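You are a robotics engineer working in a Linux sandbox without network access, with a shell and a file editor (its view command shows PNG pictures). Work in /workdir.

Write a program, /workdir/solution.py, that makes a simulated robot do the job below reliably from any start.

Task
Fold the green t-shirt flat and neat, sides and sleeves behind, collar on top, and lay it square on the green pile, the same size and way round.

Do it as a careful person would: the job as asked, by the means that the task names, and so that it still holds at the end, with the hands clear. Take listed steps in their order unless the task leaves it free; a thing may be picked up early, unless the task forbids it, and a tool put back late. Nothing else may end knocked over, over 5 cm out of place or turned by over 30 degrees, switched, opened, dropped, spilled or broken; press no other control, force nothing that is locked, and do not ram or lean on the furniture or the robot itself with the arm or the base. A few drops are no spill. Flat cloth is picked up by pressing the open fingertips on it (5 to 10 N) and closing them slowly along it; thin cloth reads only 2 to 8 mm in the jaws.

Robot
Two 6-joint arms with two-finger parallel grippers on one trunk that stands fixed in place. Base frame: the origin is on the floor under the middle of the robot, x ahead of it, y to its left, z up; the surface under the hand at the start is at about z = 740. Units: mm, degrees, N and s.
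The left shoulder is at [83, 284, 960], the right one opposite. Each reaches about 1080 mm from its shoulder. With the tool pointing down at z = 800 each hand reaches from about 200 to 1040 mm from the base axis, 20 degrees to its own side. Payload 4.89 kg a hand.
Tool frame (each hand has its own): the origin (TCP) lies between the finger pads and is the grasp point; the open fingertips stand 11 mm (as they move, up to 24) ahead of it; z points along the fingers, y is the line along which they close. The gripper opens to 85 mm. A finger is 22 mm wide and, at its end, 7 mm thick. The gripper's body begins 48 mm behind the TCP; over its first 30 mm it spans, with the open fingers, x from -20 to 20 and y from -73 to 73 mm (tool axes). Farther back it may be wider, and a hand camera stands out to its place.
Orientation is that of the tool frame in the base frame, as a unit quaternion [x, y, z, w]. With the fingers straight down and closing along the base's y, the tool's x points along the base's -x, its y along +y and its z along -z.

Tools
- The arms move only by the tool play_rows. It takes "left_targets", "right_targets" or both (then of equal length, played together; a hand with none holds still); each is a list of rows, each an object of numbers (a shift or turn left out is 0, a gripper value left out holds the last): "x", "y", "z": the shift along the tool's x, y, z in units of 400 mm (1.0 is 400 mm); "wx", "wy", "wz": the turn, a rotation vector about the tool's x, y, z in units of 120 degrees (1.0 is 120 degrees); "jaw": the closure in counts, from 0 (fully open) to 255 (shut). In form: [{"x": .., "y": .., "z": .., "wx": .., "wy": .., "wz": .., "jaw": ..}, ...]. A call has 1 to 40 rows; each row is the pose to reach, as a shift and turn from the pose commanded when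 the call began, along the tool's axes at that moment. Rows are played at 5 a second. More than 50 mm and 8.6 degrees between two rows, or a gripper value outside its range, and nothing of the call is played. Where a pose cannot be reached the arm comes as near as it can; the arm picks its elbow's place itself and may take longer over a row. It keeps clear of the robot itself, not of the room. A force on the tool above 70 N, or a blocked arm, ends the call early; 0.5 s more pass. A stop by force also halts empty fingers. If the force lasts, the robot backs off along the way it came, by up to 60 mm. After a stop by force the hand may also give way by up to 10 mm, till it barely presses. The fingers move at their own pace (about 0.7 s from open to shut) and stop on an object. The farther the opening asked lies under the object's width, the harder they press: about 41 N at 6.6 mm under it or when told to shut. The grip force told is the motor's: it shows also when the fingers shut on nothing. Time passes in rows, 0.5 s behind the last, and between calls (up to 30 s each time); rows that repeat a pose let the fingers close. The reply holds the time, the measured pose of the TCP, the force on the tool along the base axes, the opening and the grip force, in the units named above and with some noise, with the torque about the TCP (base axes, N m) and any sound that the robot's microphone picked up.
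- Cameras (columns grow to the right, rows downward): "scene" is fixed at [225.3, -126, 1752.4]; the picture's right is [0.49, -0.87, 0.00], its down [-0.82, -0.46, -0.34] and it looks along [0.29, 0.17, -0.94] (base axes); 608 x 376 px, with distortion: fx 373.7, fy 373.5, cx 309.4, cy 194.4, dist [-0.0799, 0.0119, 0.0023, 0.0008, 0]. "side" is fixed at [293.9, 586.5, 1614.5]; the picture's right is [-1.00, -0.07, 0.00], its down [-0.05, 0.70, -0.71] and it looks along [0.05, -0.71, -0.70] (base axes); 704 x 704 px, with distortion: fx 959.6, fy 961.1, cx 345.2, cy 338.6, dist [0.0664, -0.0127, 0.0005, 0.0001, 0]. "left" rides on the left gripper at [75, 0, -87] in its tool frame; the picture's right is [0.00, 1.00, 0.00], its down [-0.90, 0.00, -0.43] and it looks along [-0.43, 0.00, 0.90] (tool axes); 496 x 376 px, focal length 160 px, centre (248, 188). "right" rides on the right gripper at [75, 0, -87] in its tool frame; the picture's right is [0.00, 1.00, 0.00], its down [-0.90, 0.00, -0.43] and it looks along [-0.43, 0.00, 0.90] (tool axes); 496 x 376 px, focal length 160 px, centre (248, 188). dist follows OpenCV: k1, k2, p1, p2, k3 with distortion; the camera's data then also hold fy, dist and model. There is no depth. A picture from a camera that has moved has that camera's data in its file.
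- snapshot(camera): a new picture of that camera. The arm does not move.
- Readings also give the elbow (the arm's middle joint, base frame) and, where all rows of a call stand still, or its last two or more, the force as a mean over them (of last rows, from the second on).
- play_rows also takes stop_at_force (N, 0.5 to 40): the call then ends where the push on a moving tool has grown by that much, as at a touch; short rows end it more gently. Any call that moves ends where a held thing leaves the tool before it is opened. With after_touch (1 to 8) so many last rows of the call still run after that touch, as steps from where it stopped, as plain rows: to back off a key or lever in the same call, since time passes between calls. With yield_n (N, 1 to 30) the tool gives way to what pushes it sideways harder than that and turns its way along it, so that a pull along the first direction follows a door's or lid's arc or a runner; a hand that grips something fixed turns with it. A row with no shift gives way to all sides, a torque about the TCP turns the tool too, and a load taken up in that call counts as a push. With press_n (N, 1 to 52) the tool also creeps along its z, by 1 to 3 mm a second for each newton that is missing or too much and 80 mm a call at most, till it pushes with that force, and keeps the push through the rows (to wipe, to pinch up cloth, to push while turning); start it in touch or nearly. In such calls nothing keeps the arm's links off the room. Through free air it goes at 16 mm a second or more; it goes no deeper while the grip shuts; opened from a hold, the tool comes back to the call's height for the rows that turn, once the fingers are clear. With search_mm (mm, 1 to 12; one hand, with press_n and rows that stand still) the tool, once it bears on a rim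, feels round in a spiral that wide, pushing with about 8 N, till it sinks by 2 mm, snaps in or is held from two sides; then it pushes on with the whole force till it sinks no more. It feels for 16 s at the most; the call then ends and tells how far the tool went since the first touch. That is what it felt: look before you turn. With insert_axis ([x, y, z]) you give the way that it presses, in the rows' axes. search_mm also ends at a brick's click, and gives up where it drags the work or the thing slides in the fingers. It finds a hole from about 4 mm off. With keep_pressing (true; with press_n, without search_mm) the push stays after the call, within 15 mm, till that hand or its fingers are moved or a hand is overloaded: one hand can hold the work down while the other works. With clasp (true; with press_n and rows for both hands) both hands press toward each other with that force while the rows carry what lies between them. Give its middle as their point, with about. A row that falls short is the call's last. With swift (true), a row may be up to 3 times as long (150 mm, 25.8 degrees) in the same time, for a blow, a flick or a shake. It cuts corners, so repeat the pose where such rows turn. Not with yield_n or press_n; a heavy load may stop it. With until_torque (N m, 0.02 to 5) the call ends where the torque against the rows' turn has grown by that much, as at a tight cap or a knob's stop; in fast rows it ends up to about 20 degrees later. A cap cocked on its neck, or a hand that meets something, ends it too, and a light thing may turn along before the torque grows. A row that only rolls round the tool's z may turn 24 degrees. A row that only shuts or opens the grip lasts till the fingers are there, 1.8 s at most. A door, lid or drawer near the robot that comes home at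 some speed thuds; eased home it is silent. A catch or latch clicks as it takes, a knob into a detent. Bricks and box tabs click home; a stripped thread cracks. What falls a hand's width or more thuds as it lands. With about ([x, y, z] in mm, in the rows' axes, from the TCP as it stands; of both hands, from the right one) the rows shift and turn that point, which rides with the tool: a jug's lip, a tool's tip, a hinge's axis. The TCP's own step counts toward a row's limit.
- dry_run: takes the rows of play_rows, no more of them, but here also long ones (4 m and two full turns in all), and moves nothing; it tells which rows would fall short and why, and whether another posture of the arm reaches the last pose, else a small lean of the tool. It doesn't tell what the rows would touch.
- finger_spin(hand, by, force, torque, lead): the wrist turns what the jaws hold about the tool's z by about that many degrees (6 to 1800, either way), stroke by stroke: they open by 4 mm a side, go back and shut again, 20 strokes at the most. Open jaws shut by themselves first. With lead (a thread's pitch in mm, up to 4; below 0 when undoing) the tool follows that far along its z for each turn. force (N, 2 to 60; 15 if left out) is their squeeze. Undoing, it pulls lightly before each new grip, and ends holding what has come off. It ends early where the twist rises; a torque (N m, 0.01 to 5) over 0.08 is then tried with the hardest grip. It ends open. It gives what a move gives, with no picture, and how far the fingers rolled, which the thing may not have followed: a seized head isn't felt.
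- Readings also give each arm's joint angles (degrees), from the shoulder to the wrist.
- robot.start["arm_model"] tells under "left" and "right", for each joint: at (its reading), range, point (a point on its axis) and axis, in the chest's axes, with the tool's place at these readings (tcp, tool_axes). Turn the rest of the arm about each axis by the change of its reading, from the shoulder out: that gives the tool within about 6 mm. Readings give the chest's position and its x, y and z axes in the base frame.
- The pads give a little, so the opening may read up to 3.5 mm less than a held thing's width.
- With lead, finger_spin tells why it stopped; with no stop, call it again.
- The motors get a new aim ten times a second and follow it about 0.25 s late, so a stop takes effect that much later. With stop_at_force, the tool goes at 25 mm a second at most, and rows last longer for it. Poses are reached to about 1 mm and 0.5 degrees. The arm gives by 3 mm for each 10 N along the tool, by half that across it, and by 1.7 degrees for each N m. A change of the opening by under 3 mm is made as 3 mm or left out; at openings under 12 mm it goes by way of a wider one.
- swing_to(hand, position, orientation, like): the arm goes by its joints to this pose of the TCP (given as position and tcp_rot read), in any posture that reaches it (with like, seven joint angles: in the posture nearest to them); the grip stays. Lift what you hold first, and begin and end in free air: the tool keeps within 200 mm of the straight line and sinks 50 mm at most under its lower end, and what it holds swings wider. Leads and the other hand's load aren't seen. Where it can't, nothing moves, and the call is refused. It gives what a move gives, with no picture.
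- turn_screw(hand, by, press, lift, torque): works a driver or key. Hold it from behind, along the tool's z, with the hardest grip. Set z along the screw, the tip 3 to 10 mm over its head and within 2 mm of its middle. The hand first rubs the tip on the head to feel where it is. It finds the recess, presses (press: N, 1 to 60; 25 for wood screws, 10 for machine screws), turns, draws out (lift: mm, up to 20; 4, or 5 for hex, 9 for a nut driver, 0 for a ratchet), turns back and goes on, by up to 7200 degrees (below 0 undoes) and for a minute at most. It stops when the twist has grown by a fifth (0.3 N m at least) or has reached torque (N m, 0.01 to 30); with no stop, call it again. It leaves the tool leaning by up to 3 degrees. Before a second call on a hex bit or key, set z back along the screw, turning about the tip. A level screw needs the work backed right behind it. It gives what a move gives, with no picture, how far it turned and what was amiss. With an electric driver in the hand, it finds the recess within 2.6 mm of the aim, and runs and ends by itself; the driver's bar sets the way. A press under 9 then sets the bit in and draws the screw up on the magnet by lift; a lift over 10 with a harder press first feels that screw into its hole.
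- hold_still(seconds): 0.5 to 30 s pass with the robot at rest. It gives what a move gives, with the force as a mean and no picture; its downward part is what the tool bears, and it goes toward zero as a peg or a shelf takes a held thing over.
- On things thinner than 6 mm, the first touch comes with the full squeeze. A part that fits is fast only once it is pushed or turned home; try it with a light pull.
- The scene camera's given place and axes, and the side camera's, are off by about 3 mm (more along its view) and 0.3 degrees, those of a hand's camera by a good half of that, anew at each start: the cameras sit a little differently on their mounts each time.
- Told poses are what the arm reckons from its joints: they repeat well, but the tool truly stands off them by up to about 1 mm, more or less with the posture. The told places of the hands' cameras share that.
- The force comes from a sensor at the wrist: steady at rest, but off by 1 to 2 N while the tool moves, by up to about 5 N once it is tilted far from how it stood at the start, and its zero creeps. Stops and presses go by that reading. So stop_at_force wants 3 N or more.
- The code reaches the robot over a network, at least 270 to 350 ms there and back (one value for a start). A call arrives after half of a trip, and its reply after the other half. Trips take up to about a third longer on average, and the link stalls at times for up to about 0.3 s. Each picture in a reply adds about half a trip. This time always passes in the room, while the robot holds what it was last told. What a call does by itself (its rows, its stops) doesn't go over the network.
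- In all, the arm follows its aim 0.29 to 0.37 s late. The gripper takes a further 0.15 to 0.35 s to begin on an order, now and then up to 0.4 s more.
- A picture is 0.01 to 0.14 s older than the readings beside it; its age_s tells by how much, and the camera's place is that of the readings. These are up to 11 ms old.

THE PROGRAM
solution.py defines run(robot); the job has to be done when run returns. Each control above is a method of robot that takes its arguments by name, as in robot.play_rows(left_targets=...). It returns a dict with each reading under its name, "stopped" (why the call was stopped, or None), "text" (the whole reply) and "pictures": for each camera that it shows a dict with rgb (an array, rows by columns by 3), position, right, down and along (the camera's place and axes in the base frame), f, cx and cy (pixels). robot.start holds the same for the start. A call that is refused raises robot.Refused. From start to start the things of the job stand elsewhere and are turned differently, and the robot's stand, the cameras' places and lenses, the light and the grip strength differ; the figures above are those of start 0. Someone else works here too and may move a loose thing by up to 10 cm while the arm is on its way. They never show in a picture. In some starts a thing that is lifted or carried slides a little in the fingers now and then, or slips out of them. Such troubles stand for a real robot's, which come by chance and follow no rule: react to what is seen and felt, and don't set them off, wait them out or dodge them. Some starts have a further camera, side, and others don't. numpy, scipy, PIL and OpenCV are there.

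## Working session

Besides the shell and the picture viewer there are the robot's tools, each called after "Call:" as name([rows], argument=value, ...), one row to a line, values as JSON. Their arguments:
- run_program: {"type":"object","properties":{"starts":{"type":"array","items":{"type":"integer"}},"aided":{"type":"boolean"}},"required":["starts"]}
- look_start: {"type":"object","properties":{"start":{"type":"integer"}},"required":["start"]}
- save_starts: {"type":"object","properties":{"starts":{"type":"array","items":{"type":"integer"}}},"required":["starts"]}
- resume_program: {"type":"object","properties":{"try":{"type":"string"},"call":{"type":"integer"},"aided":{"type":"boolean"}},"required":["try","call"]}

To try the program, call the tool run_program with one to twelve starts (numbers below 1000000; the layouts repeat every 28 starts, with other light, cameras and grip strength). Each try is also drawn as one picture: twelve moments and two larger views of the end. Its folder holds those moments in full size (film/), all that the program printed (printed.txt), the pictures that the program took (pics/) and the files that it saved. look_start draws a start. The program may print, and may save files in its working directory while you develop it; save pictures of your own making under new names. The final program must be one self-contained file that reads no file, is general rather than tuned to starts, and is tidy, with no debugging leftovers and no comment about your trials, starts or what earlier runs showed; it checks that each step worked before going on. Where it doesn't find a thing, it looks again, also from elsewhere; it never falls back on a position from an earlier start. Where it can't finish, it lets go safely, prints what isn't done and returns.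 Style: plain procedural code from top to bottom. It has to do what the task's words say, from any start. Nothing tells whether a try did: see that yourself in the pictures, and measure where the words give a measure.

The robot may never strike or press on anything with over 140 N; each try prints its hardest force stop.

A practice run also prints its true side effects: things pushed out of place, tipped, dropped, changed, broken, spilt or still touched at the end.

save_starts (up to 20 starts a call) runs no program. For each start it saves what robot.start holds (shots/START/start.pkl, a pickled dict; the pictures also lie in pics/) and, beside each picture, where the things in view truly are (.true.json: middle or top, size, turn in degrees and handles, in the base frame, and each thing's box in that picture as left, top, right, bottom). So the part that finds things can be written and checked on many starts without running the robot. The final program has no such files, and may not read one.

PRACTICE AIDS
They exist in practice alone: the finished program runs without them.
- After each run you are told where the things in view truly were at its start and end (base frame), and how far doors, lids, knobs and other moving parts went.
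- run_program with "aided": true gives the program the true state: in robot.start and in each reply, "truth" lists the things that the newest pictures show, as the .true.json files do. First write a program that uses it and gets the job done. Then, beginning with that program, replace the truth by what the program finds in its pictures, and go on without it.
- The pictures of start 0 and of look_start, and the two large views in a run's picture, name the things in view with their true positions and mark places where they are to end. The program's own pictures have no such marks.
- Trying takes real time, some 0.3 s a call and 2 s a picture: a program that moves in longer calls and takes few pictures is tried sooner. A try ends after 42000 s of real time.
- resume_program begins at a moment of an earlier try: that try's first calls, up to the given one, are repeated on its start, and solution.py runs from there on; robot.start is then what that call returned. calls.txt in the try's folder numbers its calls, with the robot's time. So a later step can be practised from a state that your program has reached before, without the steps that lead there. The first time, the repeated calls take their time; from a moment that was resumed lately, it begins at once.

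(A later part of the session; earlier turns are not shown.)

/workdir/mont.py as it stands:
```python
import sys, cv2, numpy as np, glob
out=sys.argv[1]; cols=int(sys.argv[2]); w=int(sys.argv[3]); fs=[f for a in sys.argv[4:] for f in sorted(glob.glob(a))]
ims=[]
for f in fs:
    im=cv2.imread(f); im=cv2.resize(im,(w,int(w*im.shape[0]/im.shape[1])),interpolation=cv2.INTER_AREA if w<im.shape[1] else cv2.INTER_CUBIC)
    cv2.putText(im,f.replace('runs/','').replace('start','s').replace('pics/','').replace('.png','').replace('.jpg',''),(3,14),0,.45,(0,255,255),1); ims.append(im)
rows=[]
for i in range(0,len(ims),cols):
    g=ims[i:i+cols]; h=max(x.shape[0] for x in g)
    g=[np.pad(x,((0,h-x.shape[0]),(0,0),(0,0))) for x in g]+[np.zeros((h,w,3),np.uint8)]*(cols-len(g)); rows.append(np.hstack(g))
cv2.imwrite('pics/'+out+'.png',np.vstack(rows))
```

Call:
run_program(starts=[0,1,2,3,4,5,7,8,9,11,15,23], aided=true)

```text
start 0: the program ran to its end; ended at 172 s after 64 calls; force stops 0; side effects: none; picture: runs/006_start0/film.png
truly, at the start (base frame, mm): green t-shirt middle [404.0, 13.0, 766.0], its own corners (two of the hem, then the upper outer ends) [[345.0, 7.0, 746.0], [384.0, 44.0, 742.0], [404.0, -22.0, 741.0], [445.0, 153.0, 747.0]], the middle of its top edge [454.0, 38.0, 742.0], 20% lying open; folded green t-shirt middle [486.0, -365.0, 771.0], turned -114.0 degrees; folded green t-shirt middle [481.0, -367.0, 750.0], turned -117.0 degrees
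truly, at the end (base frame, mm): green t-shirt middle [471.0, -343.0, 787.0], its own corners (two of the hem, then the upper outer ends) [[401.0, -243.0, 750.0], [366.0, -305.0, 745.0], [552.0, -509.0, 814.0], [593.0, -324.0, 794.0]], the middle of its top edge [424.0, -338.0, 818.0], 35% lying open; folded green t-shirt middle [486.0, -365.0, 771.0], turned -114.0 degrees; folded green t-shirt middle [481.0, -367.0, 750.0], turned -117.0 degrees

start 1: the program ran to its end; ended at 185 s after 64 calls; force stops 0; side effects: none; picture: runs/006_start1/film.png
truly, at the start (base frame, mm): green t-shirt middle [366.0, -85.0, 766.0], its own corners (two of the hem, then the upper outer ends) [[306.0, -88.0, 746.0], [347.0, -53.0, 742.0], [363.0, -120.0, 741.0], [414.0, 53.0, 747.0]], the middle of its top edge [416.0, -63.0, 742.0], 20% lying open; folded green t-shirt middle [428.0, -357.0, 771.0], turned -75.0 degrees; folded green t-shirt middle [430.0, -358.0, 750.0], turned -78.0 degrees
truly, at the end (base frame, mm): green t-shirt middle [496.0, -141.0, 760.0], its own corners (two of the hem, then the upper outer ends) [[281.0, -248.0, 743.0], [586.0, -255.0, 750.0], [434.0, 20.0, 743.0], [624.0, -163.0, 746.0]], the middle of its top edge [617.0, -2.0, 742.0], 44% lying open; folded green t-shirt middle [428.0, -357.0, 771.0], turned -75.0 degrees; folded green t-shirt middle [430.0, -358.0, 750.0], turned -78.0 degrees

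start 2: the program ran to its end; ended at 191 s after 73 calls; force stops 0; side effects: none; picture: runs/006_start2/film.png
truly, at the start (base frame, mm): green t-shirt middle [557.0, 42.0, 766.0], its own corners (two of the hem, then the upper outer ends) [[509.0, 8.0, 746.0], [524.0, 59.0, 742.0], [574.0, 12.0, 741.0], [524.0, 184.0, 747.0]], the middle of its top edge [588.0, 88.0, 742.0], 20% lying open; folded green t-shirt middle [616.0, -265.0, 771.0], turned -105.0 degrees; folded green t-shirt middle [612.0, -275.0, 750.0], turned -108.0 degrees
truly, at the end (base frame, mm): green t-shirt middle [597.0, -67.0, 762.0], its own corners (two of the hem, then the upper outer ends) [[615.0, -16.0, 767.0], [473.0, 11.0, 744.0], [561.0, -61.0, 753.0], [700.0, -153.0, 755.0]], the middle of its top edge [550.0, -85.0, 804.0], 23% lying open; folded green t-shirt middle [616.0, -265.0, 771.0], turned -105.0 degrees; folded green t-shirt middle [612.0, -275.0, 750.0], turned -108.0 degrees

start 3: the program ran to its end; ended at 99 s after 37 calls; force stops 0; side effects: none; picture: runs/006_start3/film.png
truly, at the start (base frame, mm): green t-shirt middle [592.0, -86.0, 766.0], its own corners (two of the hem, then the upper outer ends) [[537.0, -110.0, 746.0], [563.0, -62.0, 742.0], [602.0, -119.0, 741.0], [589.0, 60.0, 747.0]], the middle of its top edge [631.0, -47.0, 742.0], 20% lying open; folded green t-shirt middle [620.0, -555.0, 771.0], turned -79.0 degrees; folded green t-shirt middle [623.0, -556.0, 750.0], turned -81.0 degrees
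truly, at the end (base frame, mm): green t-shirt middle [655.0, -69.0, 751.0], its own corners (two of the hem, then the upper outer ends) [[772.0, -193.0, 743.0], [541.0, -19.0, 742.0], [658.0, -108.0, 742.0], [716.0, 187.0, 741.0]], the middle of its top edge [791.0, -82.0, 742.0], 44% lying open; folded green t-shirt middle [620.0, -555.0, 771.0], turned -79.0 degrees

start 4: the program crashed; ended at 21 s after 10 calls; force stops 0; side effects: club tee is still touched; picture: runs/006_start4/film.png
truly, at the start (base frame, mm): green t-shirt middle [555.0, -35.0, 766.0], its own corners (two of the hem, then the upper outer ends) [[504.0, -67.0, 746.0], [523.0, -16.0, 742.0], [570.0, -67.0, 741.0], [530.0, 109.0, 747.0]], the middle of its top edge [588.0, 9.0, 742.0], 20% lying open; folded green t-shirt middle [586.0, -389.0, 771.0], turned -82.0 degrees; folded green t-shirt middle [589.0, -392.0, 750.0], turned -85.0 degrees
truly, at the end (base frame, mm): green t-shirt middle [514.0, 132.0, 822.0], its own corners (two of the hem, then the upper outer ends) [[503.0, 72.0, 766.0], [541.0, 68.0, 741.0], [574.0, 4.0, 741.0], [537.0, 243.0, 1068.0]], the middle of its top edge [548.0, 217.0, 808.0], 22% lying open; folded green t-shirt middle [586.0, -389.0, 771.0], turned -82.0 degrees; folded green t-shirt middle [589.0, -392.0, 750.0], turned -85.0 degrees
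Traceback (most recent call last):
  File "solution.py", line 58, in run
    o=outline(binary_fill_holes(blobs(green)[0])); e=o[np.argmin(o[:,1]-0.3*o[:,0])]
                                ~~~~~~~~~~~~^^^
IndexError: list index out of range

start 5: the program crashed; ended at 23 s after 10 calls; force stops 0; side effects: club tee is still touched; picture: runs/006_start5/film.png
truly, at the start (base frame, mm): green t-shirt middle [705.0, 26.0, 766.0], its own corners (two of the hem, then the upper outer ends) [[648.0, 9.0, 746.0], [679.0, 53.0, 742.0], [711.0, -8.0, 741.0], [718.0, 172.0, 747.0]], the middle of its top edge [749.0, 61.0, 742.0], 20% lying open; folded green t-shirt middle [734.0, -291.0, 771.0], turned -89.0 degrees; folded green t-shirt middle [732.0, -299.0, 750.0], turned -92.0 degrees
truly, at the end (base frame, mm): green t-shirt middle [718.0, 226.0, 823.0], its own corners (two of the hem, then the upper outer ends) [[725.0, 179.0, 748.0], [721.0, 159.0, 741.0], [771.0, 106.0, 741.0], [731.0, 341.0, 1066.0]], the middle of its top edge [756.0, 319.0, 813.0], 22% lying open; folded green t-shirt middle [734.0, -291.0, 771.0], turned -89.0 degrees; folded green t-shirt middle [732.0, -299.0, 750.0], turned -92.0 degrees
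Traceback (most recent call last):
  File "solution.py", line 58, in run
    o=outline(binary_fill_holes(blobs(green)[0])); e=o[np.argmin(o[:,1]-0.3*o[:,0])]
                                ~~~~~~~~~~~~^^^
IndexError: list index out of range

start 7: the program ran to its end; ended at 78 s after 28 calls; force stops 0; side effects: none; picture: runs/006_start7/film.png
truly, at the start (base frame, mm): green t-shirt middle [526.0, 5.0, 766.0], its own corners (two of the hem, then the upper outer ends) [[468.0, -9.0, 746.0], [501.0, 33.0, 742.0], [530.0, -29.0, 741.0], [545.0, 150.0, 747.0]], the middle of its top edge [571.0, 37.0, 742.0], 20% lying open; folded green t-shirt middle [583.0, -383.0, 771.0], turned -107.0 degrees; folded green t-shirt middle [579.0, -391.0, 750.0], turned -110.0 degrees
truly, at the end (base frame, mm): green t-shirt middle [604.0, -35.0, 748.0], its own corners (two of the hem, then the upper outer ends) [[721.0, -200.0, 749.0], [448.0, -202.0, 742.0], [581.0, -196.0, 741.0], [781.0, 193.0, 741.0]], the middle of its top edge [727.0, 20.0, 742.0], 51% lying open; folded green t-shirt middle [583.0, -383.0, 771.0], turned -107.0 degrees; folded green t-shirt middle [579.0, -391.0, 750.0], turned -110.0 degrees

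start 8: the program crashed; ended at 22 s after 10 calls; force stops 0; side effects: club tee is still touched; picture: runs/006_start8/film.png
truly, at the start (base frame, mm): green t-shirt middle [461.0, 93.0, 766.0], its own corners (two of the hem, then the upper outer ends) [[406.0, 72.0, 746.0], [434.0, 118.0, 742.0], [470.0, 59.0, 741.0], [465.0, 239.0, 747.0]], the middle of its top edge [503.0, 130.0, 742.0], 21% lying open; folded green t-shirt middle [483.0, -262.0, 771.0], turned -113.0 degrees; folded green t-shirt middle [478.0, -265.0, 750.0], turned -115.0 degrees
truly, at the end (base frame, mm): green t-shirt middle [497.0, 254.0, 823.0], its own corners (two of the hem, then the upper outer ends) [[485.0, 192.0, 771.0], [522.0, 178.0, 742.0], [560.0, 133.0, 741.0], [520.0, 371.0, 1067.0]], the middle of its top edge [527.0, 347.0, 812.0], 22% lying open; folded green t-shirt middle [483.0, -262.0, 771.0], turned -113.0 degrees; folded green t-shirt middle [478.0, -265.0, 750.0], turned -115.0 degrees
Traceback (most recent call last):
  File "solution.py", line 58, in run
    o=outline(binary_fill_holes(blobs(green)[0])); e=o[np.argmin(o[:,1]-0.3*o[:,0])]
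                                ~~~~~~~~~~~~^^^
IndexError: list index out of range

start 9: the program ran to its end; ended at 83 s after 28 calls; force stops 0; side effects: none; picture: runs/006_start9/film.png
truly, at the start (base frame, mm): green t-shirt middle [474.0, -42.0, 766.0], its own corners (two of the hem, then the upper outer ends) [[415.0, -43.0, 746.0], [457.0, -9.0, 742.0], [471.0, -77.0, 741.0], [527.0, 94.0, 747.0]], the middle of its top edge [526.0, -22.0, 742.0], 21% lying open; folded green t-shirt middle [457.0, -395.0, 771.0], turned -93.0 degrees; folded green t-shirt middle [454.0, -406.0, 750.0], turned -95.0 degrees
truly, at the end (base frame, mm): green t-shirt middle [553.0, -57.0, 750.0], its own corners (two of the hem, then the upper outer ends) [[688.0, -201.0, 747.0], [415.0, -207.0, 742.0], [520.0, -119.0, 741.0], [687.0, 199.0, 741.0]], the middle of its top edge [677.0, -36.0, 742.0], 43% lying open; folded green t-shirt middle [457.0, -395.0, 771.0], turned -93.0 degrees; folded green t-shirt middle [454.0, -406.0, 750.0], turned -95.0 degrees

start 11: the program crashed; ended at 150 s after 54 calls; force stops 0; side effects: none; picture: runs/006_start11/film.png
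truly, at the start (base frame, mm): green t-shirt middle [597.0, 30.0, 766.0], its own corners (two of the hem, then the upper outer ends) [[539.0, 18.0, 746.0], [573.0, 59.0, 742.0], [601.0, -4.0, 741.0], [623.0, 174.0, 747.0]], the middle of its top edge [644.0, 60.0, 742.0], 20% lying open; folded green t-shirt middle [648.0, -232.0, 771.0], turned -105.0 degrees; folded green t-shirt middle [643.0, -241.0, 750.0], turned -108.0 degrees
truly, at the end (base frame, mm): green t-shirt middle [698.0, 27.0, 755.0], its own corners (two of the hem, then the upper outer ends) [[726.0, -44.0, 752.0], [658.0, -61.0, 750.0], [585.0, 16.0, 757.0], [766.0, 91.0, 788.0]], the middle of its top edge [703.0, -39.0, 773.0], 26% lying open; folded green t-shirt middle [648.0, -232.0, 771.0], turned -105.0 degrees; folded green t-shirt middle [643.0, -241.0, 750.0], turned -108.0 degrees
Traceback (most recent call last):
  File "solution.py", line 102, in run
    o=outline(binary_fill_holes([b for b in blobs(colours(im)[0]) if b[tuple(to_px((fold+collar)/2).astype(int)[::-1])]][0]))
                                ~~~~~~~~~~~~~~~~~~~~~~~~~~~~~~~~~~~~~~~~~~~~~~~~~~~~~~~~~~~~~~~~~~~~~~~~~~~~~~~~~~~~~~~~^^^
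IndexError: list index out of range

start 15: the program ran to its end; ended at 81 s after 28 calls; force stops 0; side effects: none; picture: runs/006_start15/film.png
truly, at the start (base frame, mm): green t-shirt middle [472.0, 232.0, 766.0], its own corners (two of the hem, then the upper outer ends) [[414.0, 217.0, 746.0], [446.0, 260.0, 742.0], [477.0, 198.0, 741.0], [490.0, 377.0, 747.0]], the middle of its top edge [517.0, 265.0, 742.0], 20% lying open; folded green t-shirt middle [500.0, -120.0, 771.0], turned -75.0 degrees; folded green t-shirt middle [503.0, -122.0, 750.0], turned -77.0 degrees
truly, at the end (base frame, mm): green t-shirt middle [534.0, 183.0, 752.0], its own corners (two of the hem, then the upper outer ends) [[679.0, 67.0, 743.0], [414.0, 66.0, 746.0], [518.0, 153.0, 741.0], [576.0, 315.0, 741.0]], the middle of its top edge [662.0, 209.0, 743.0], 38% lying open; folded green t-shirt middle [500.0, -120.0, 771.0], turned -75.0 degrees; folded green t-shirt middle [503.0, -122.0, 750.0], turned -77.0 degrees

start 23: the program ran to its end; ended at 186 s after 64 calls; force stops 0; side effects: none; picture: runs/006_start23/film.png
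truly, at the start (base frame, mm): green t-shirt middle [535.0, -173.0, 766.0], its own corners (two of the hem, then the upper outer ends) [[480.0, -197.0, 746.0], [506.0, -150.0, 742.0], [545.0, -206.0, 741.0], [531.0, -27.0, 747.0]], the middle of its top edge [574.0, -134.0, 742.0], 21% lying open; folded green t-shirt middle [582.0, -604.0, 771.0], turned -71.0 degrees; folded green t-shirt middle [584.0, -606.0, 750.0], turned -73.0 degrees
truly, at the end (base frame, mm): green t-shirt middle [535.0, -617.0, 776.0], its own corners (two of the hem, then the upper outer ends) [[538.0, -775.0, 744.0], [728.0, -683.0, 772.0], [443.0, -555.0, 795.0], [592.0, -484.0, 741.0]], the middle of its top edge [386.0, -502.0, 742.0], 45% lying open; folded green t-shirt middle [582.0, -604.0, 771.0], turned -71.0 degrees
```

```bash
cd /workdir; python3 mont.py m 3 640 'runs/006_start*/a2.png'; grep -h '!' runs/006_start{4,5,8}/log.txt | cut -c1-400; echo; cut -c1-200 runs/006_start2/log.txt | sed -n 1,45p
```

```text
#1 [4s] travel t=2.2 l [635.2, 392.4, 1270.3] F[-1.0, -0.2, -1.0] o85.2 r [635.4, -392.4, 1269.7] F[-0.4, -0.2, -0.1] o85.2
{'near': 290.0, 'far': 1006.0, 'left': 576.0, 'right': -606.0}
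{'name': 'folded green t-shirt', 'centre': [616.0, -265.0, 771.0], 'size': [215.0, 244.0, 21.0], 'yaw': -105.0, 'tilt': 0, 'foot_top_z': [761.0, 781.0]}
#4 [11s] travel t=6.1 l [590.5, 475.6, 784.9] F[0.0, -0.3, -0.1] o45.2 r [635.5, -392.6, 1269.7] F[-0.4, 0.0, 0.1] o85.2
#5 [15s] touch t=9.3 l [590.2, 476.1, 760.8] F[0.5, -0.1, 0.1] o45.2 r [635.5, -392.5, 1269.6] F[0.1, 0.0, -0.1] o85.2
    ! touch ["stopped in row 11 (left hand): the force on the tool changed by as much as was asked; the commanded pose now lies on the row's line, as far along as the tool got"]
#6 [17s] hold t=10.6 l [590.2, 476.1, 760.9] F[0.0, 0.1, -0.1] o45.2 r [635.5, -392.5, 1269.6] F[-0.2, -0.2, -0.4] o85.2
#7 [21s] travel t=12.7 l [590.4, 476.4, 784.8] F[-0.6, 0.0, -0.5] o0.0 r [635.6, -392.5, 1269.6] F[0.2, 0.3, 0.2] o85.2
#8 [28s] touch t=15.7 l [590.3, 475.9, 762.9] F[-0.3, -1.2, 0.5] o0.0 r [635.5, -392.6, 1269.6] F[0.0, 0.2, -0.2] o85.2
    ! touch ["stopped in row 11 (left hand): the force on the tool changed by as much as was asked; the commanded pose now lies on the row's line, as far along as the tool got"]
#9 [31s] hold t=17.0 l [590.3, 476.0, 762.9] F[0.1, -0.8, -0.5] o0.0 r [635.5, -392.5, 1269.6] F[0.1, 0.0, 0.0] o85.2
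#10 [35s] travel t=19.6 l [589.5, 475.8, 784.9] F[2.4, 0.6, -2.6] o45.2 r [635.6, -392.5, 1269.6] F[-0.1, -0.1, -0.3] o85.2
#11 [40s] touch t=22.5 l [589.7, 475.7, 763.1] F[3.1, 0.2, -2.0] o45.2 r [635.5, -392.5, 1269.6] F[-0.3, 0.0, -0.3] o85.2
    ! touch ["stopped in row 11 (left hand): the force on the tool changed by as much as was asked; the commanded pose now lies on the row's line, as far along as the tool got"]
#12 [43s] hold t=23.8 l [589.7, 475.7, 763.1] F[2.8, 0.2, -2.5] o45.2 r [635.5, -392.5, 1269.6] F[-0.3, 0.3, -0.4] o85.2
    plan cost 7 gaps [999, 999, 999, 999] 
      left [(41, 0, -63), (130, 0, -63), (3, 21, -65), (130, 0, -98)]
#13 [48s] travel t=26.2 l [589.8, 475.6, 763.1] F[2.8, -0.1, -2.3] o45.2 r [500.4, -450.2, 1073.9] F[0.0, -0.1, -0.1] o85.2
#14 [55s] travel t=29.6 l [528.2, 170.5, 816.5] F[-1.0, 0.1, -0.5] o45.2 r [500.4, -450.2, 1073.9] F[-0.4, 0.4, 0.2] o85.2
#15 [65s] down t=31.3 l [527.1, 170.6, 767.1] F[-1.2, 0.1, -0.2] o45.2 r [500.4, -450.2, 1073.9] F[-0.3, -0.3, 0.3] o85.2
#16 [115s] close t=33.4 l [527.3, 170.3, 765.3] F[-2.7, 0.7, 8.8] o3.2 r [500.3, -450.2, 1074.0] F[-0.3, 0.2, 0.2] o85.2
#17 [203s] lift t=37.1 l [515.4, 4.4, 1425.0] F[0.1, 0.1, -2.0] o3.2 r [500.4, -450.3, 1073.9] F[-0.5, 0.0, 0.1] o85.2
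    truth [[520.0, -27.0, 1033.0], [518.0, 24.0, 875.0], [542.0, -15.0, 924.0], [517.0, 12.0, 1407.0]] neck [583.0, 40.0, 1186.0] open 0.12 top 1424.0
#18 [270s] lay t=40.7 l [520.2, 354.5, 1080.3] F[0.0, -0.4, -0.4] o3.2 r [554.7, -87.7, 949.6] F[0.0, -0.3, 0.0] o85.2
    truth [[522.0, 203.0, 745.0], [525.0, 192.0, 742.0], [545.0, 118.0, 741.0], [521.0, 368.0, 1065.0]] neck [562.0, 341.0, 815.0] open 0.22 top 1072.0
    plan cost 1 gaps [999, 999] 
      right [(41, 0, 50), (92, 0, 60)]
#20 [375s] down t=45.6 l [520.0, 354.7, 1080.2] F[-0.7, -0.1, -0.3] o3.2 r [542.9, 105.6, 767.7] F[-0.2, 0.1, 0.3] o45.2
#21 [541s] close t=51.5 l [520.0, 354.6, 1080.2] F[-0.4, 0.0, -0.5] o3.2 r [543.0, 106.2, 766.5] F[-0.6, 1.4, 6.2] o6.8
#22 [615s] lift2 t=54.5 l [519.9, 460.4, 1214.1] F[0.2, -0.7, -1.2] o3.2 r [518.8, -9.9, 1212.0] F[0.0, 0.7, -1.0] o6.4
    truth [[489.0, 298.0, 846.0], [516.0, -16.0, 904.0], [519.0, 1.0, 1185.0], [520.0, 474.0, 1199.0]] neck [544.0, 221.0, 1069.0] open 0.14 top 1218.0
#23 [663s] stretch t=56.6 l [520.1, 479.7, 1213.4] F[-0.3, -3.0, -0.6] o3.2 r [518.2, -30.3, 1212.1] F[-0.4, 2.4, -0.3] o6.4
    ! stretch ["stopped in row 4 (right hand): the force on the tool changed by as much as was asked; the commanded pose now lies on the row's line, as far along as the tool got"]
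    truth [[513.0, 315.0, 866.0], [508.0, -4.0, 904.0], [519.0, -19.0, 1185.0], [521.0, 494.0, 1199.0]] neck [539.0, 225.0, 1090.0] open 0.13 top 1218.0
span 498.0051960519618
#24 [782s] lay2 t=62.2 l [420.2, 474.5, 789.5] F[-0.1, -1.9, -0.8] o3.2 r [421.4, -23.7, 789.5] F[0.2, 1.7, 0.1] o6.0
#25 [810s] open t=63.7 l [420.4, 474.5, 789.4] F[-0.2, -0.3, -0.3] o32.0 r [421.9, -24.6, 789.4] F[0.0, 0.4, 0.0] o32.4
#26 [839s] travel t=68.2 l [619.3, 485.9, 1073.7] F[-0.5, -0.4, -1.4] o32.0 r [618.1, -35.6, 1073.1] F[-0.1, 0.0, -0.6] o32.0
    truth [[736.0, 324.0, 742.0], [691.0, -8.0, 742.0], [424.0, -9.0, 746.0], [405.0, 475.0, 750.0]] neck [527.0, 225.0, 746.0] open 0.67 top 773.0
    plan cost 17 gaps [179, 158, 161, 36, 45, 89, 101, 105] 
      left [(40, 0, 35), (130, 0, 57), (14, 0, 43), (61, 6, 9), (127, 0, -13), (130, 0, -26), (63, 0, -21), (48, 0, -18)] 
      right [(40, 0, 102), (112, 0, 79), (12, 21, 17), (13, 39, -20), (31, 7, -22), (130, 0, -10), (63, 0, 12), (48, 0, 16)]
#29 [851s] travel t=74.6 l [715.8, 308.5, 815.9] F[-0.1, -0.7, -0.3] o46.0 r [675.3, 12.9, 815.7] F[-0.4, 0.2, -0.1] o46.0
#30 [861s] down t=76.3 l [715.4, 308.7, 766.3] F[-0.2, 0.0, -0.1] o46.0 r [675.2, 12.9, 766.6] F[-0.3, 0.4, 0.6] o46.0
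#31 [987s] close t=82.2 l [716.2, 308.1, 765.2] F[0.5, -2.1, 7.1] o4.4 r [675.5, 13.2, 766.5] F[0.2, 2.2, 6.9] o4.0
```

View /workdir/pics/m.png

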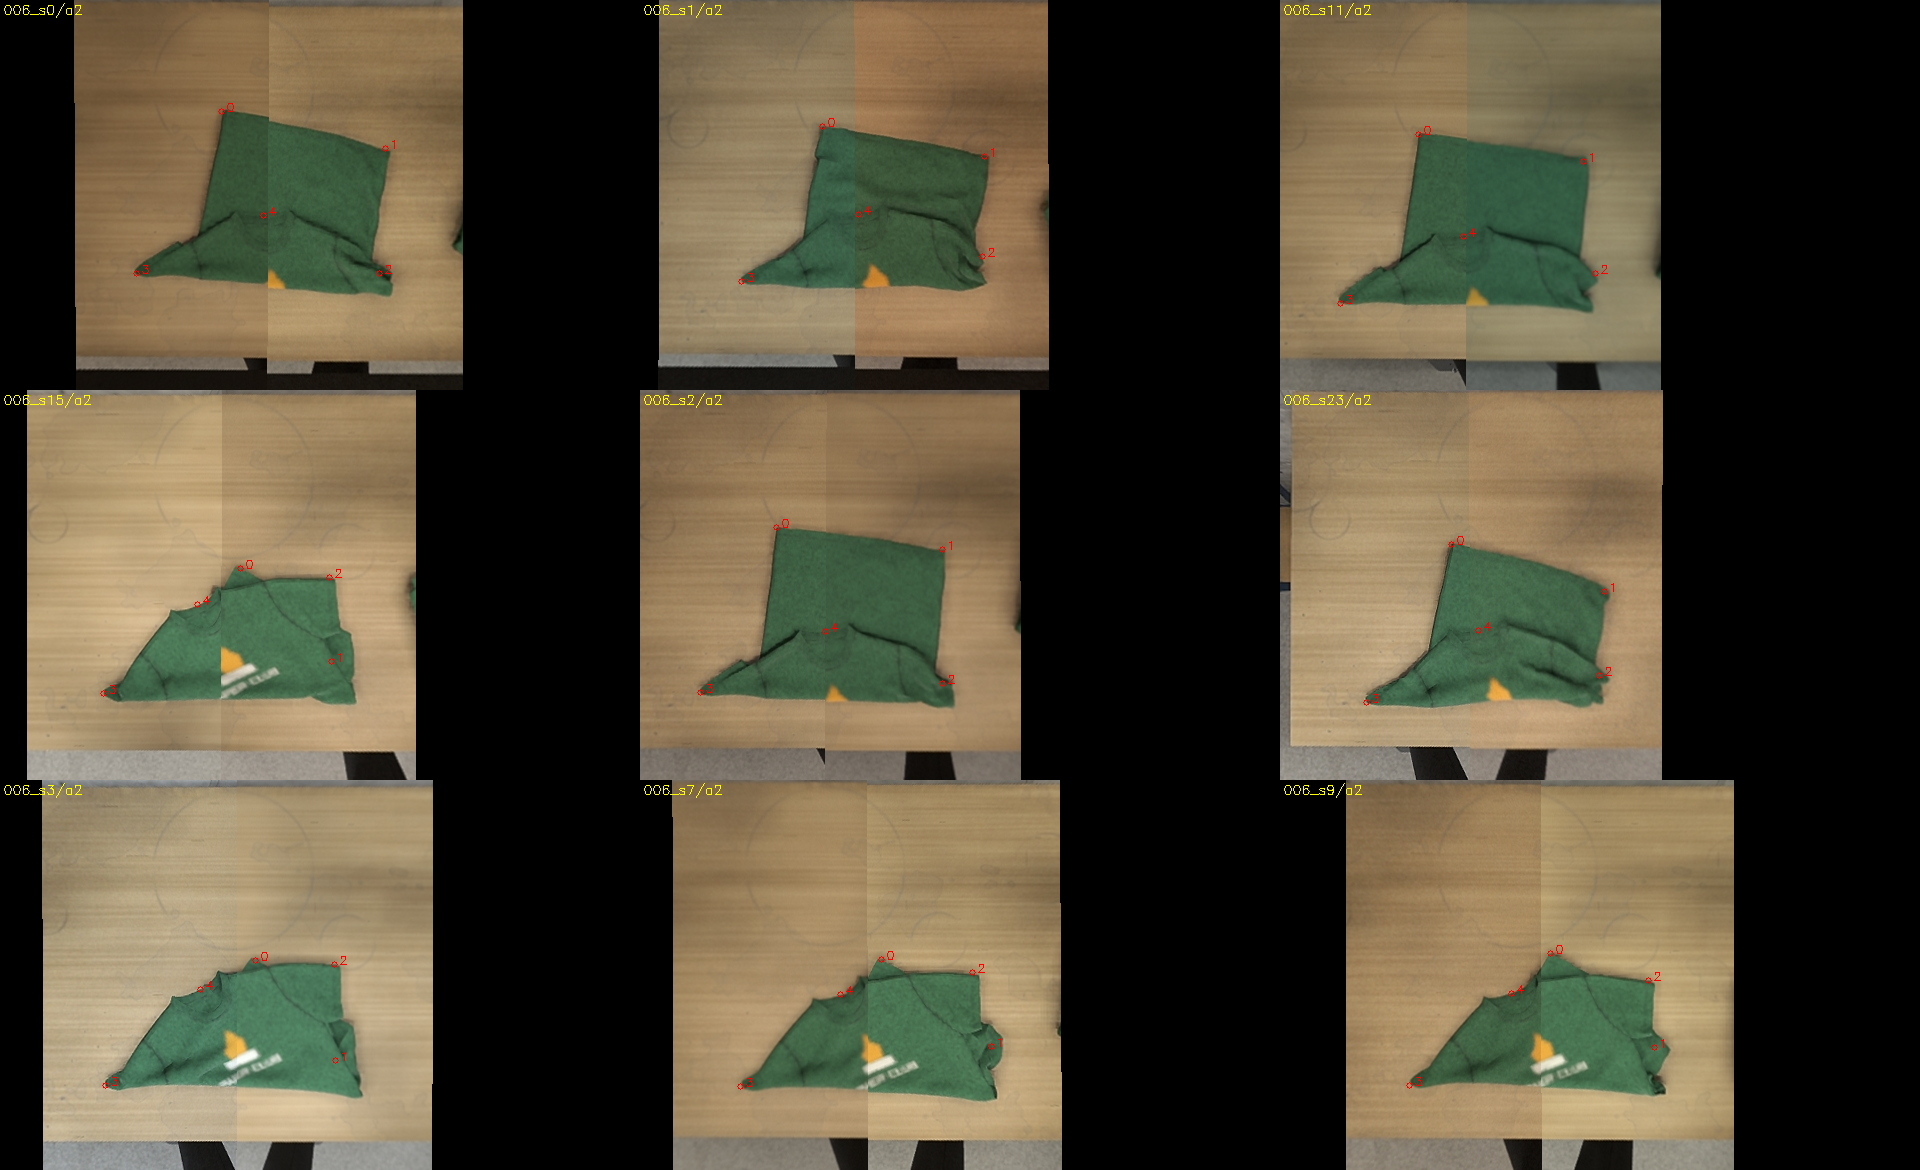

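```bash
cd /workdir; cat > crop.py <<'EOF'
import sys, cv2, numpy as np, glob
# crop.py OUT COLS SIZE globs: crop round the red marks
out=sys.argv[1]; cols=int(sys.argv[2]); S=int(sys.argv[3]); sc=float(sys.argv[4]); fs=[f for a in sys.argv[5:] for f in sorted(glob.glob(a))]
ims=[]
for f in fs:
    im=cv2.imread(f); m=(im[...,2]==255)&(im[...,0]==0)&(im[...,1]==0); r,c=np.nonzero(m)
    r0,c0=((r.min()+r.max())//2,(c.min()+c.max())//2) if len(r) else (im.shape[0]//2,im.shape[1]//2)
    im=np.pad(im,((S,S),(S,S),(0,0)))[r0+S-S//2:r0+S+S//2,c0+S-S//2:c0+S+S//2]
    im=cv2.resize(im,None,fx=sc,fy=sc,interpolation=cv2.INTER_CUBIC)
    cv2.putText(im,f.replace('runs/','').replace('start','s').replace('.png',''),(3,14),0,.45,(0,255,255),1); ims.append(im)
ims+=[np.zeros_like(ims[0])]*(-len(ims)%cols)
cv2.imwrite('pics/'+out+'.png',np.vstack([np.hstack(ims[i:i+cols]) for i in range(0,len(ims),cols)]))
EOF
python3 crop.py m 5 220 1.4 'runs/006_start*/a1.png'; python3 crop.py m2 5 340 1 runs/006_start{0,1,2,11,23}/a3.png runs/006_start{0,1,2,11,23}/a4.png runs/006_start{0,1,2,11,23}/a5.png runs/006_start{0,1,2,11,23}/a6.png; grep -h -E '^\{.near' runs/006_start{4,5,8}/log.txt; python3 mont.py m3 3 500 'runs/006_start[458]/a0.png'
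```

```text
{'near': 336.0, 'far': 1056.0, 'left': 512.0, 'right': -686.0}
{'near': 530.0, 'far': 1076.0, 'left': 400.0, 'right': -406.0}
{'near': 192.0, 'far': 904.0, 'left': 724.0, 'right': -600.0}
```

View /workdir/pics/m.png

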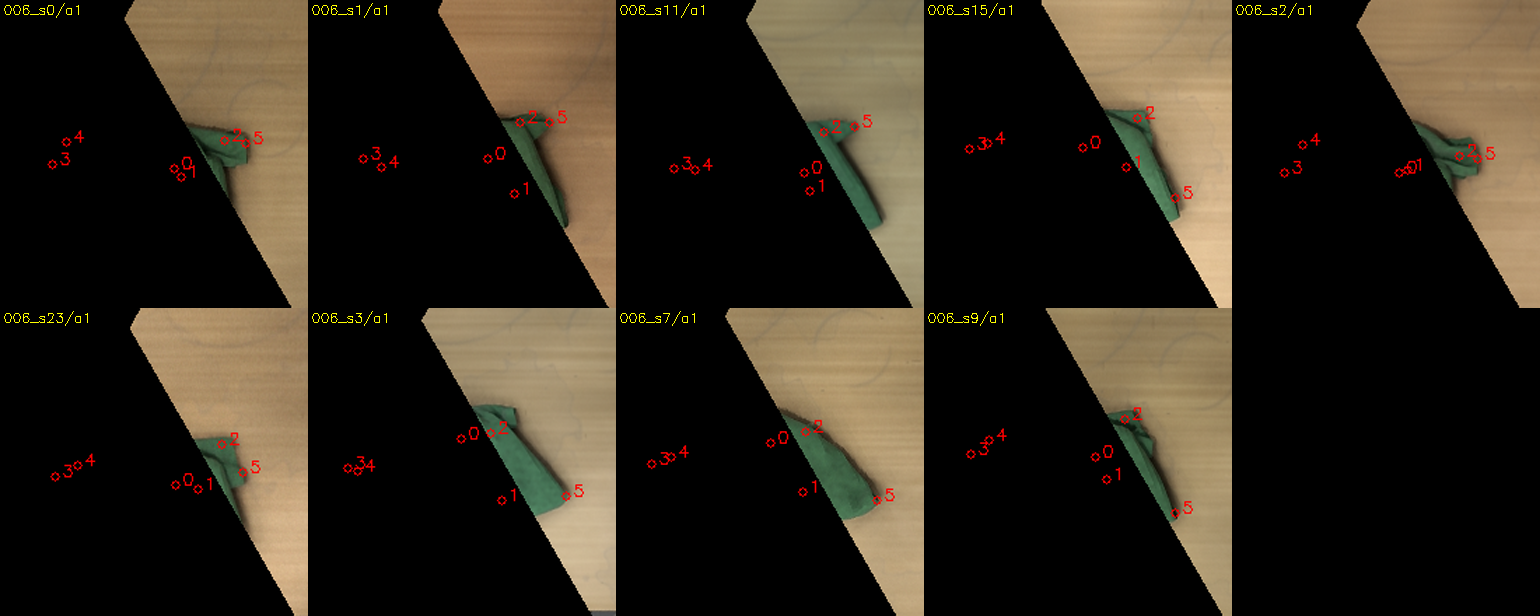

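View /workdir/pics/m2.png

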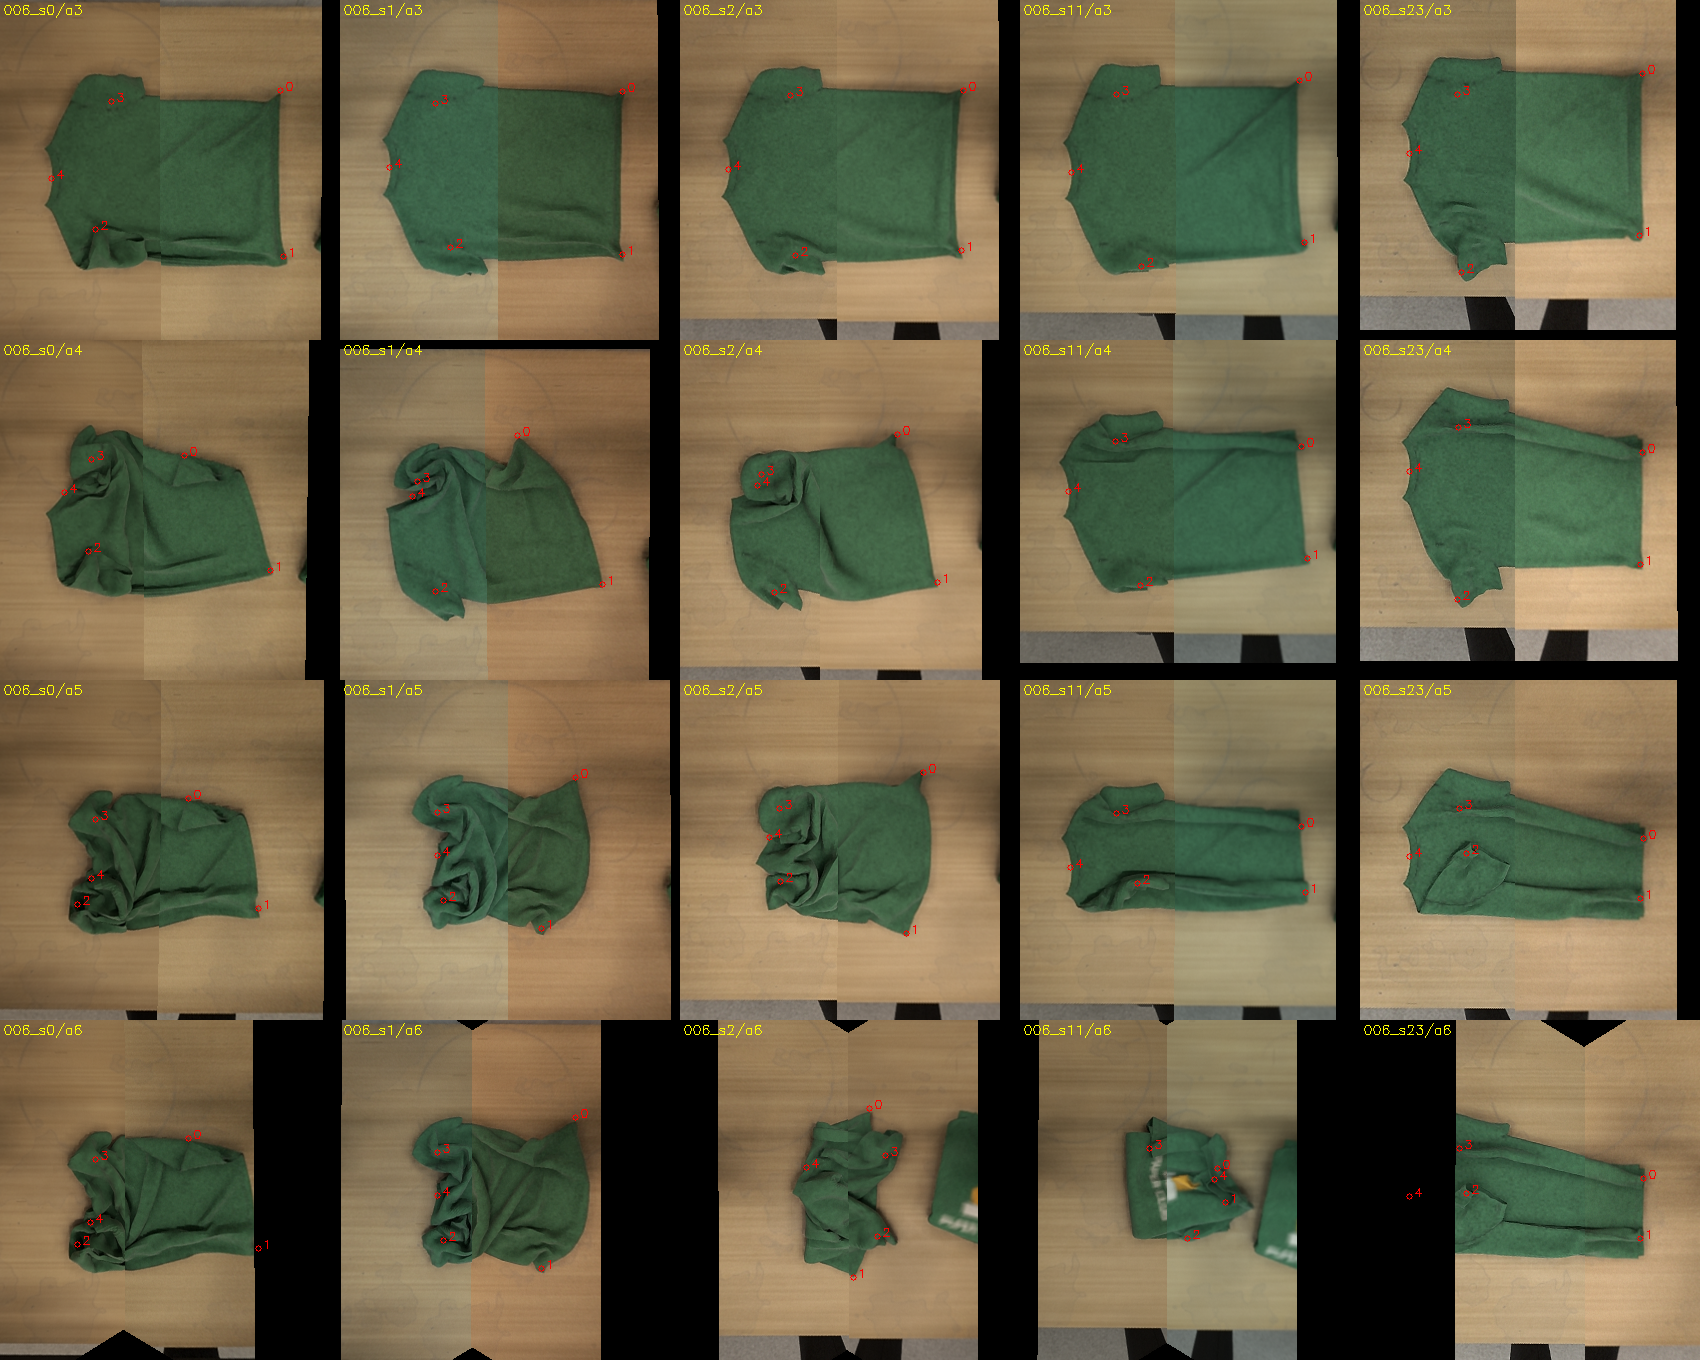

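```bash
cd /workdir; cat > lg.py <<'EOF'
import sys,re
f=sys.argv[1]; a=int(sys.argv[2]) if len(sys.argv)>2 else 0; b=int(sys.argv[3]) if len(sys.argv)>3 else 9999
n=0
for l in open(f'runs/{f}/log.txt'):
    m=re.match(r'#(\d+)',l)
    if m: n=int(m.group(1))
    if not a<=n<=b or l.startswith('      ') : continue
    if m and ' travel ' in l: continue
    l=re.sub(r'(-?\d+)\.\d(?=[,\]])',r'\1',l.rstrip()); l=l.replace(', ',',')
    print(l[:190])
EOF
python3 lg.py 006_start23 26 70; python3 lg.py 006_start0 50 70
```

```text
    truth [[792,-204,745],[467,-199,742],[393,158,743],[750,165,741]] neck [631,261,742] open 0.87 top 766.0
dims [array([-163.,  -2.]),array([163.,  2.]),array([238.,359.]),array([-119., 367.]),array([ -0.,463.])]
    plan cost 2 gaps [264,263,261,260,261,263,264]
#30 [1370s] down t=91.0 l [730,163,766] F[0,-0,1] o45.5 r [778,-189,766] F[0,0,-0] o45.5
#31 [1489s] close t=99.0 l [731,163,767] F[0,-1,6] o5.6 r [778,-189,765] F[-1,0,7] o3.2
#32 [1522s] fold t=101.0 l [740,162,774] F[-0,-0,-0] o5.2 r [690,-189,775] F[0,0,-0] o3.2
#33 [1546s] open t=102.8 l [741,162,774] F[0,-0,0] o32.0 r [690,-189,775] F[0,0,-0] o32.0
    truth [[695,-205,759],[471,-201,742],[401,165,743],[746,164,741]] neck [658,262,742] open 0.78 top 772.0
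    plan cost 2 gaps [263,262,259,257,259,262,263]
#38 [1588s] down t=115.0 l [421,162,765] F[0,0,0] o46.1 r [485,-186,766] F[0,0,0] o45.2
#39 [1777s] close t=126.1 l [422,162,766] F[0,-0,7] o4.3 r [486,-186,765] F[1,0,6] o5.6
#40 [1825s] fold t=129.1 l [629,162,776] F[0,-0,0] o4.0 r [563,-187,774] F[0,0,0] o5.2
#41 [1852s] open t=130.9 l [629,162,776] F[0,-0,0] o32.0 r [563,-187,774] F[0,0,0] o32.0
    truth [[685,-207,757],[566,-201,761],[655,148,763],[746,162,741]] neck [649,261,742] open 0.6 top 772.0
length 467.42340113978213
    plan cost 15 gaps [38,29,30,35,39,35,38]
    ! travel ['right hand out of reach,approached as far as the arm can: row 6 (row 6: the arm would meet the other arm; short by 33.0 mm and 4.0 degrees)']
#48 [1896s] down t=142.2 l [707,251,895] F[0,-0,0] o45.2 r [559,160,908] F[0,0,-0] o46.1
    ! down ['right hand out of reach,approached as far as the arm can: row 2 (row 2: the arm would meet the other arm; short by 7.0 mm and 0.0 degrees)']
#49 [1899s] close t=144.2 l [707,251,892] F[0,0,0] o0.0 r [559,160,905] F[0,0,-0] o0.0
#50 [1909s] fold3 t=148.9 l [716,-192,788] F[0,-0,-0] o0.0 r [540,-192,790] F[0,0,-0] o0.0
#51 [1913s] open t=150.7 l [716,-191,788] F[0,-0,0] o32.0 r [540,-191,790] F[0,0,-0] o32.0
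    truth [[685,-207,757],[566,-201,761],[655,148,763],[746,162,741]] neck [649,261,742] open 0.6 top 772.0
packet 376.3441396123595 274.3274653377965
    plan cost 39 gaps [48,35,35,54,79,125,149,153]
#56 [1936s] down t=161.4 l [780,-182,767] F[0,0,0] o54.7 r [546,-185,766] F[0,1,0] o54.7
#57 [2053s] close t=168.8 l [781,-183,765] F[-1,1,8] o0.0 r [547,-185,767] F[0,2,8] o6.8
#58 [2151s] carry t=175.4 l [400,-523,1074] F[1,2,1] o0.0 r [488,-763,1073] F[-0,1,-0] o6.5
    truth [[522,-803,826],[489,-758,1050],[450,-542,793],[592,-484,741]] neck [391,-486,742] open 0.39 top 1070.0
#60 [2233s] put t=179.9 l [635,-444,820] F[0,2,1] o0.0 r [723,-680,819] F[-0,0,0] o6.5
#61 [2261s] open t=181.9 l [635,-444,820] F[0,1,1] o32.0 r [722,-680,819] F[-0,0,0] o32.4
    truth [[538,-775,744],[728,-683,772],[443,-555,795],[592,-484,741]] neck [386,-502,742] open 0.45 top 833.0
#50 [1752s] fold3 t=140.1 l [640,224,791] F[0,-1,-0] o0.0 r [461,219,786] F[-0,-0,-0] o0.0
#51 [1774s] open t=142.0 l [640,224,791] F[0,-1,-0] o32.0 r [461,219,786] F[-0,0,-0] o32.0
    truth [[617,7,760],[398,-133,744],[406,230,795],[576,193,741]] neck [450,203,781] open 0.48 top 800.0
packet 366.25104638142926 266.10448236070084
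    plan cost 11 gaps [32,45,51,87,87,91,114,128]
#56 [1816s] down t=150.7 l [602,228,766] F[0,-0,0] o54.7 r [371,223,767] F[0,0,0] o54.7
#57 [1886s] close t=154.4 l [602,228,766] F[1,-0,8] o3.8 r [372,224,766] F[1,0,7] o4.5
#58 [2001s] carry t=160.0 l [403,-203,1072] F[0,0,-1] o3.5 r [314,-416,1074] F[0,0,-0] o3.8
    truth [[409,-240,747],[366,-303,745],[318,-392,1056],[395,-236,1036]] neck [296,-275,902] open 0.15 top 1088.0
#60 [2095s] put t=164.4 l [632,-299,820] F[0,-0,-0] o3.5 r [538,-513,818] F[-0,0,0] o3.8
#61 [2129s] open t=166.2 l [632,-299,820] F[0,-0,-0] o32.3 r [537,-513,818] F[0,0,0] o32.0
    truth [[401,-243,750],[366,-305,745],[552,-509,814],[593,-324,794]] neck [424,-338,818] open 0.35 top 839.0
```

View /workdir/runs/006_start11/film.png

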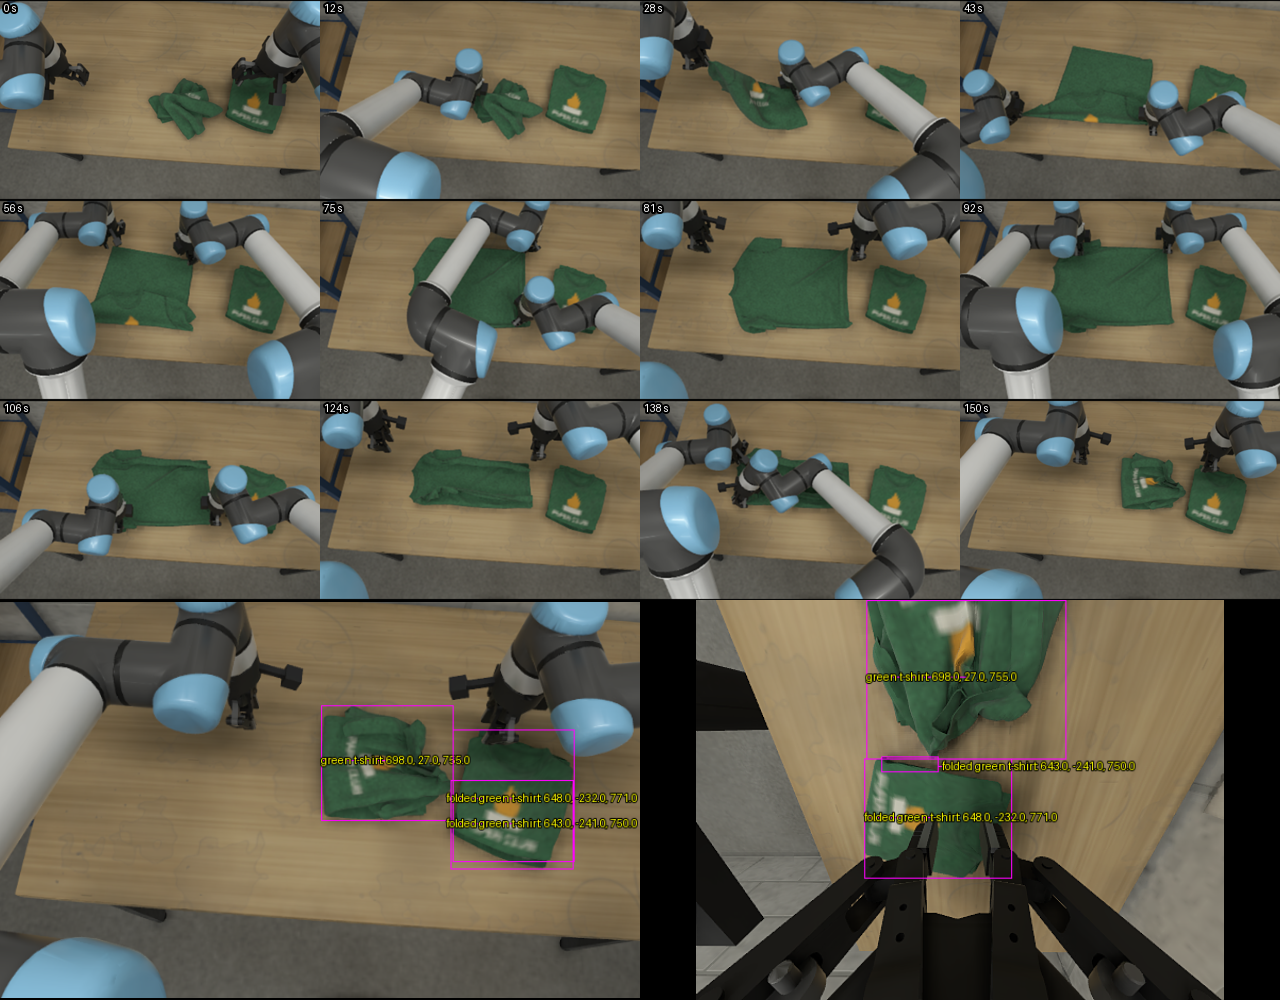

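```bash
cd /workdir; grep -h -E '^\{.near' runs/006_start*/log.txt | tr '\n' ' '; ls runs/006_start5 runs/006_start5/pics; cat runs/006_start5/pics/*001*.json | head -50 | tr -d ' \n' | cut -c1-600; python3 mont.py m3 3 600 'runs/006_start[458]/a0.png' runs/006_start5/pics/00[123]*.png
```

```text
{'near': 188.0, 'far': 904.0, 'left': 640.0, 'right': -620.0} {'near': 182.0, 'far': 904.0, 'left': 542.0, 'right': -794.0} {'near': 394.0, 'far': 1072.0, 'left': 610.0, 'right': -494.0} {'near': 244.0, 'far': 956.0, 'left': 792.0, 'right': -570.0} {'near': 290.0, 'far': 1006.0, 'left': 576.0, 'right': -606.0} {'near': 338.0, 'far': 1048.0, 'left': 398.0, 'right': -754.0} {'near': 346.0, 'far': 1050.0, 'left': 492.0, 'right': -772.0} {'near': 336.0, 'far': 1056.0, 'left': 512.0, 'right': -686.0} {'near': 530.0, 'far': 1076.0, 'left': 400.0, 'right': -406.0} {'near': 288.0, 'far': 1002.0, 'left': 542.0, 'right': -536.0} {'near': 192.0, 'far': 904.0, 'left': 724.0, 'right': -600.0} {'near': 244.0, 'far': 954.0, 'left': 596.0, 'right': -622.0} runs/006_start5:
a0.png
calls.txt
film
film.png
log.txt
pics
printed.txt
solution.py

runs/006_start5/pics:
000_left.json
000_left.png
000_right.json
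000_right.png
000_scene.json
000_scene.png
000_side.json
000_side.png
002_left.json
002_left.png
003_right.json
003_right.png
013_right.json
013_right.pngcat: 'runs/006_start5/pics/*001*.json': No such file or directory
```

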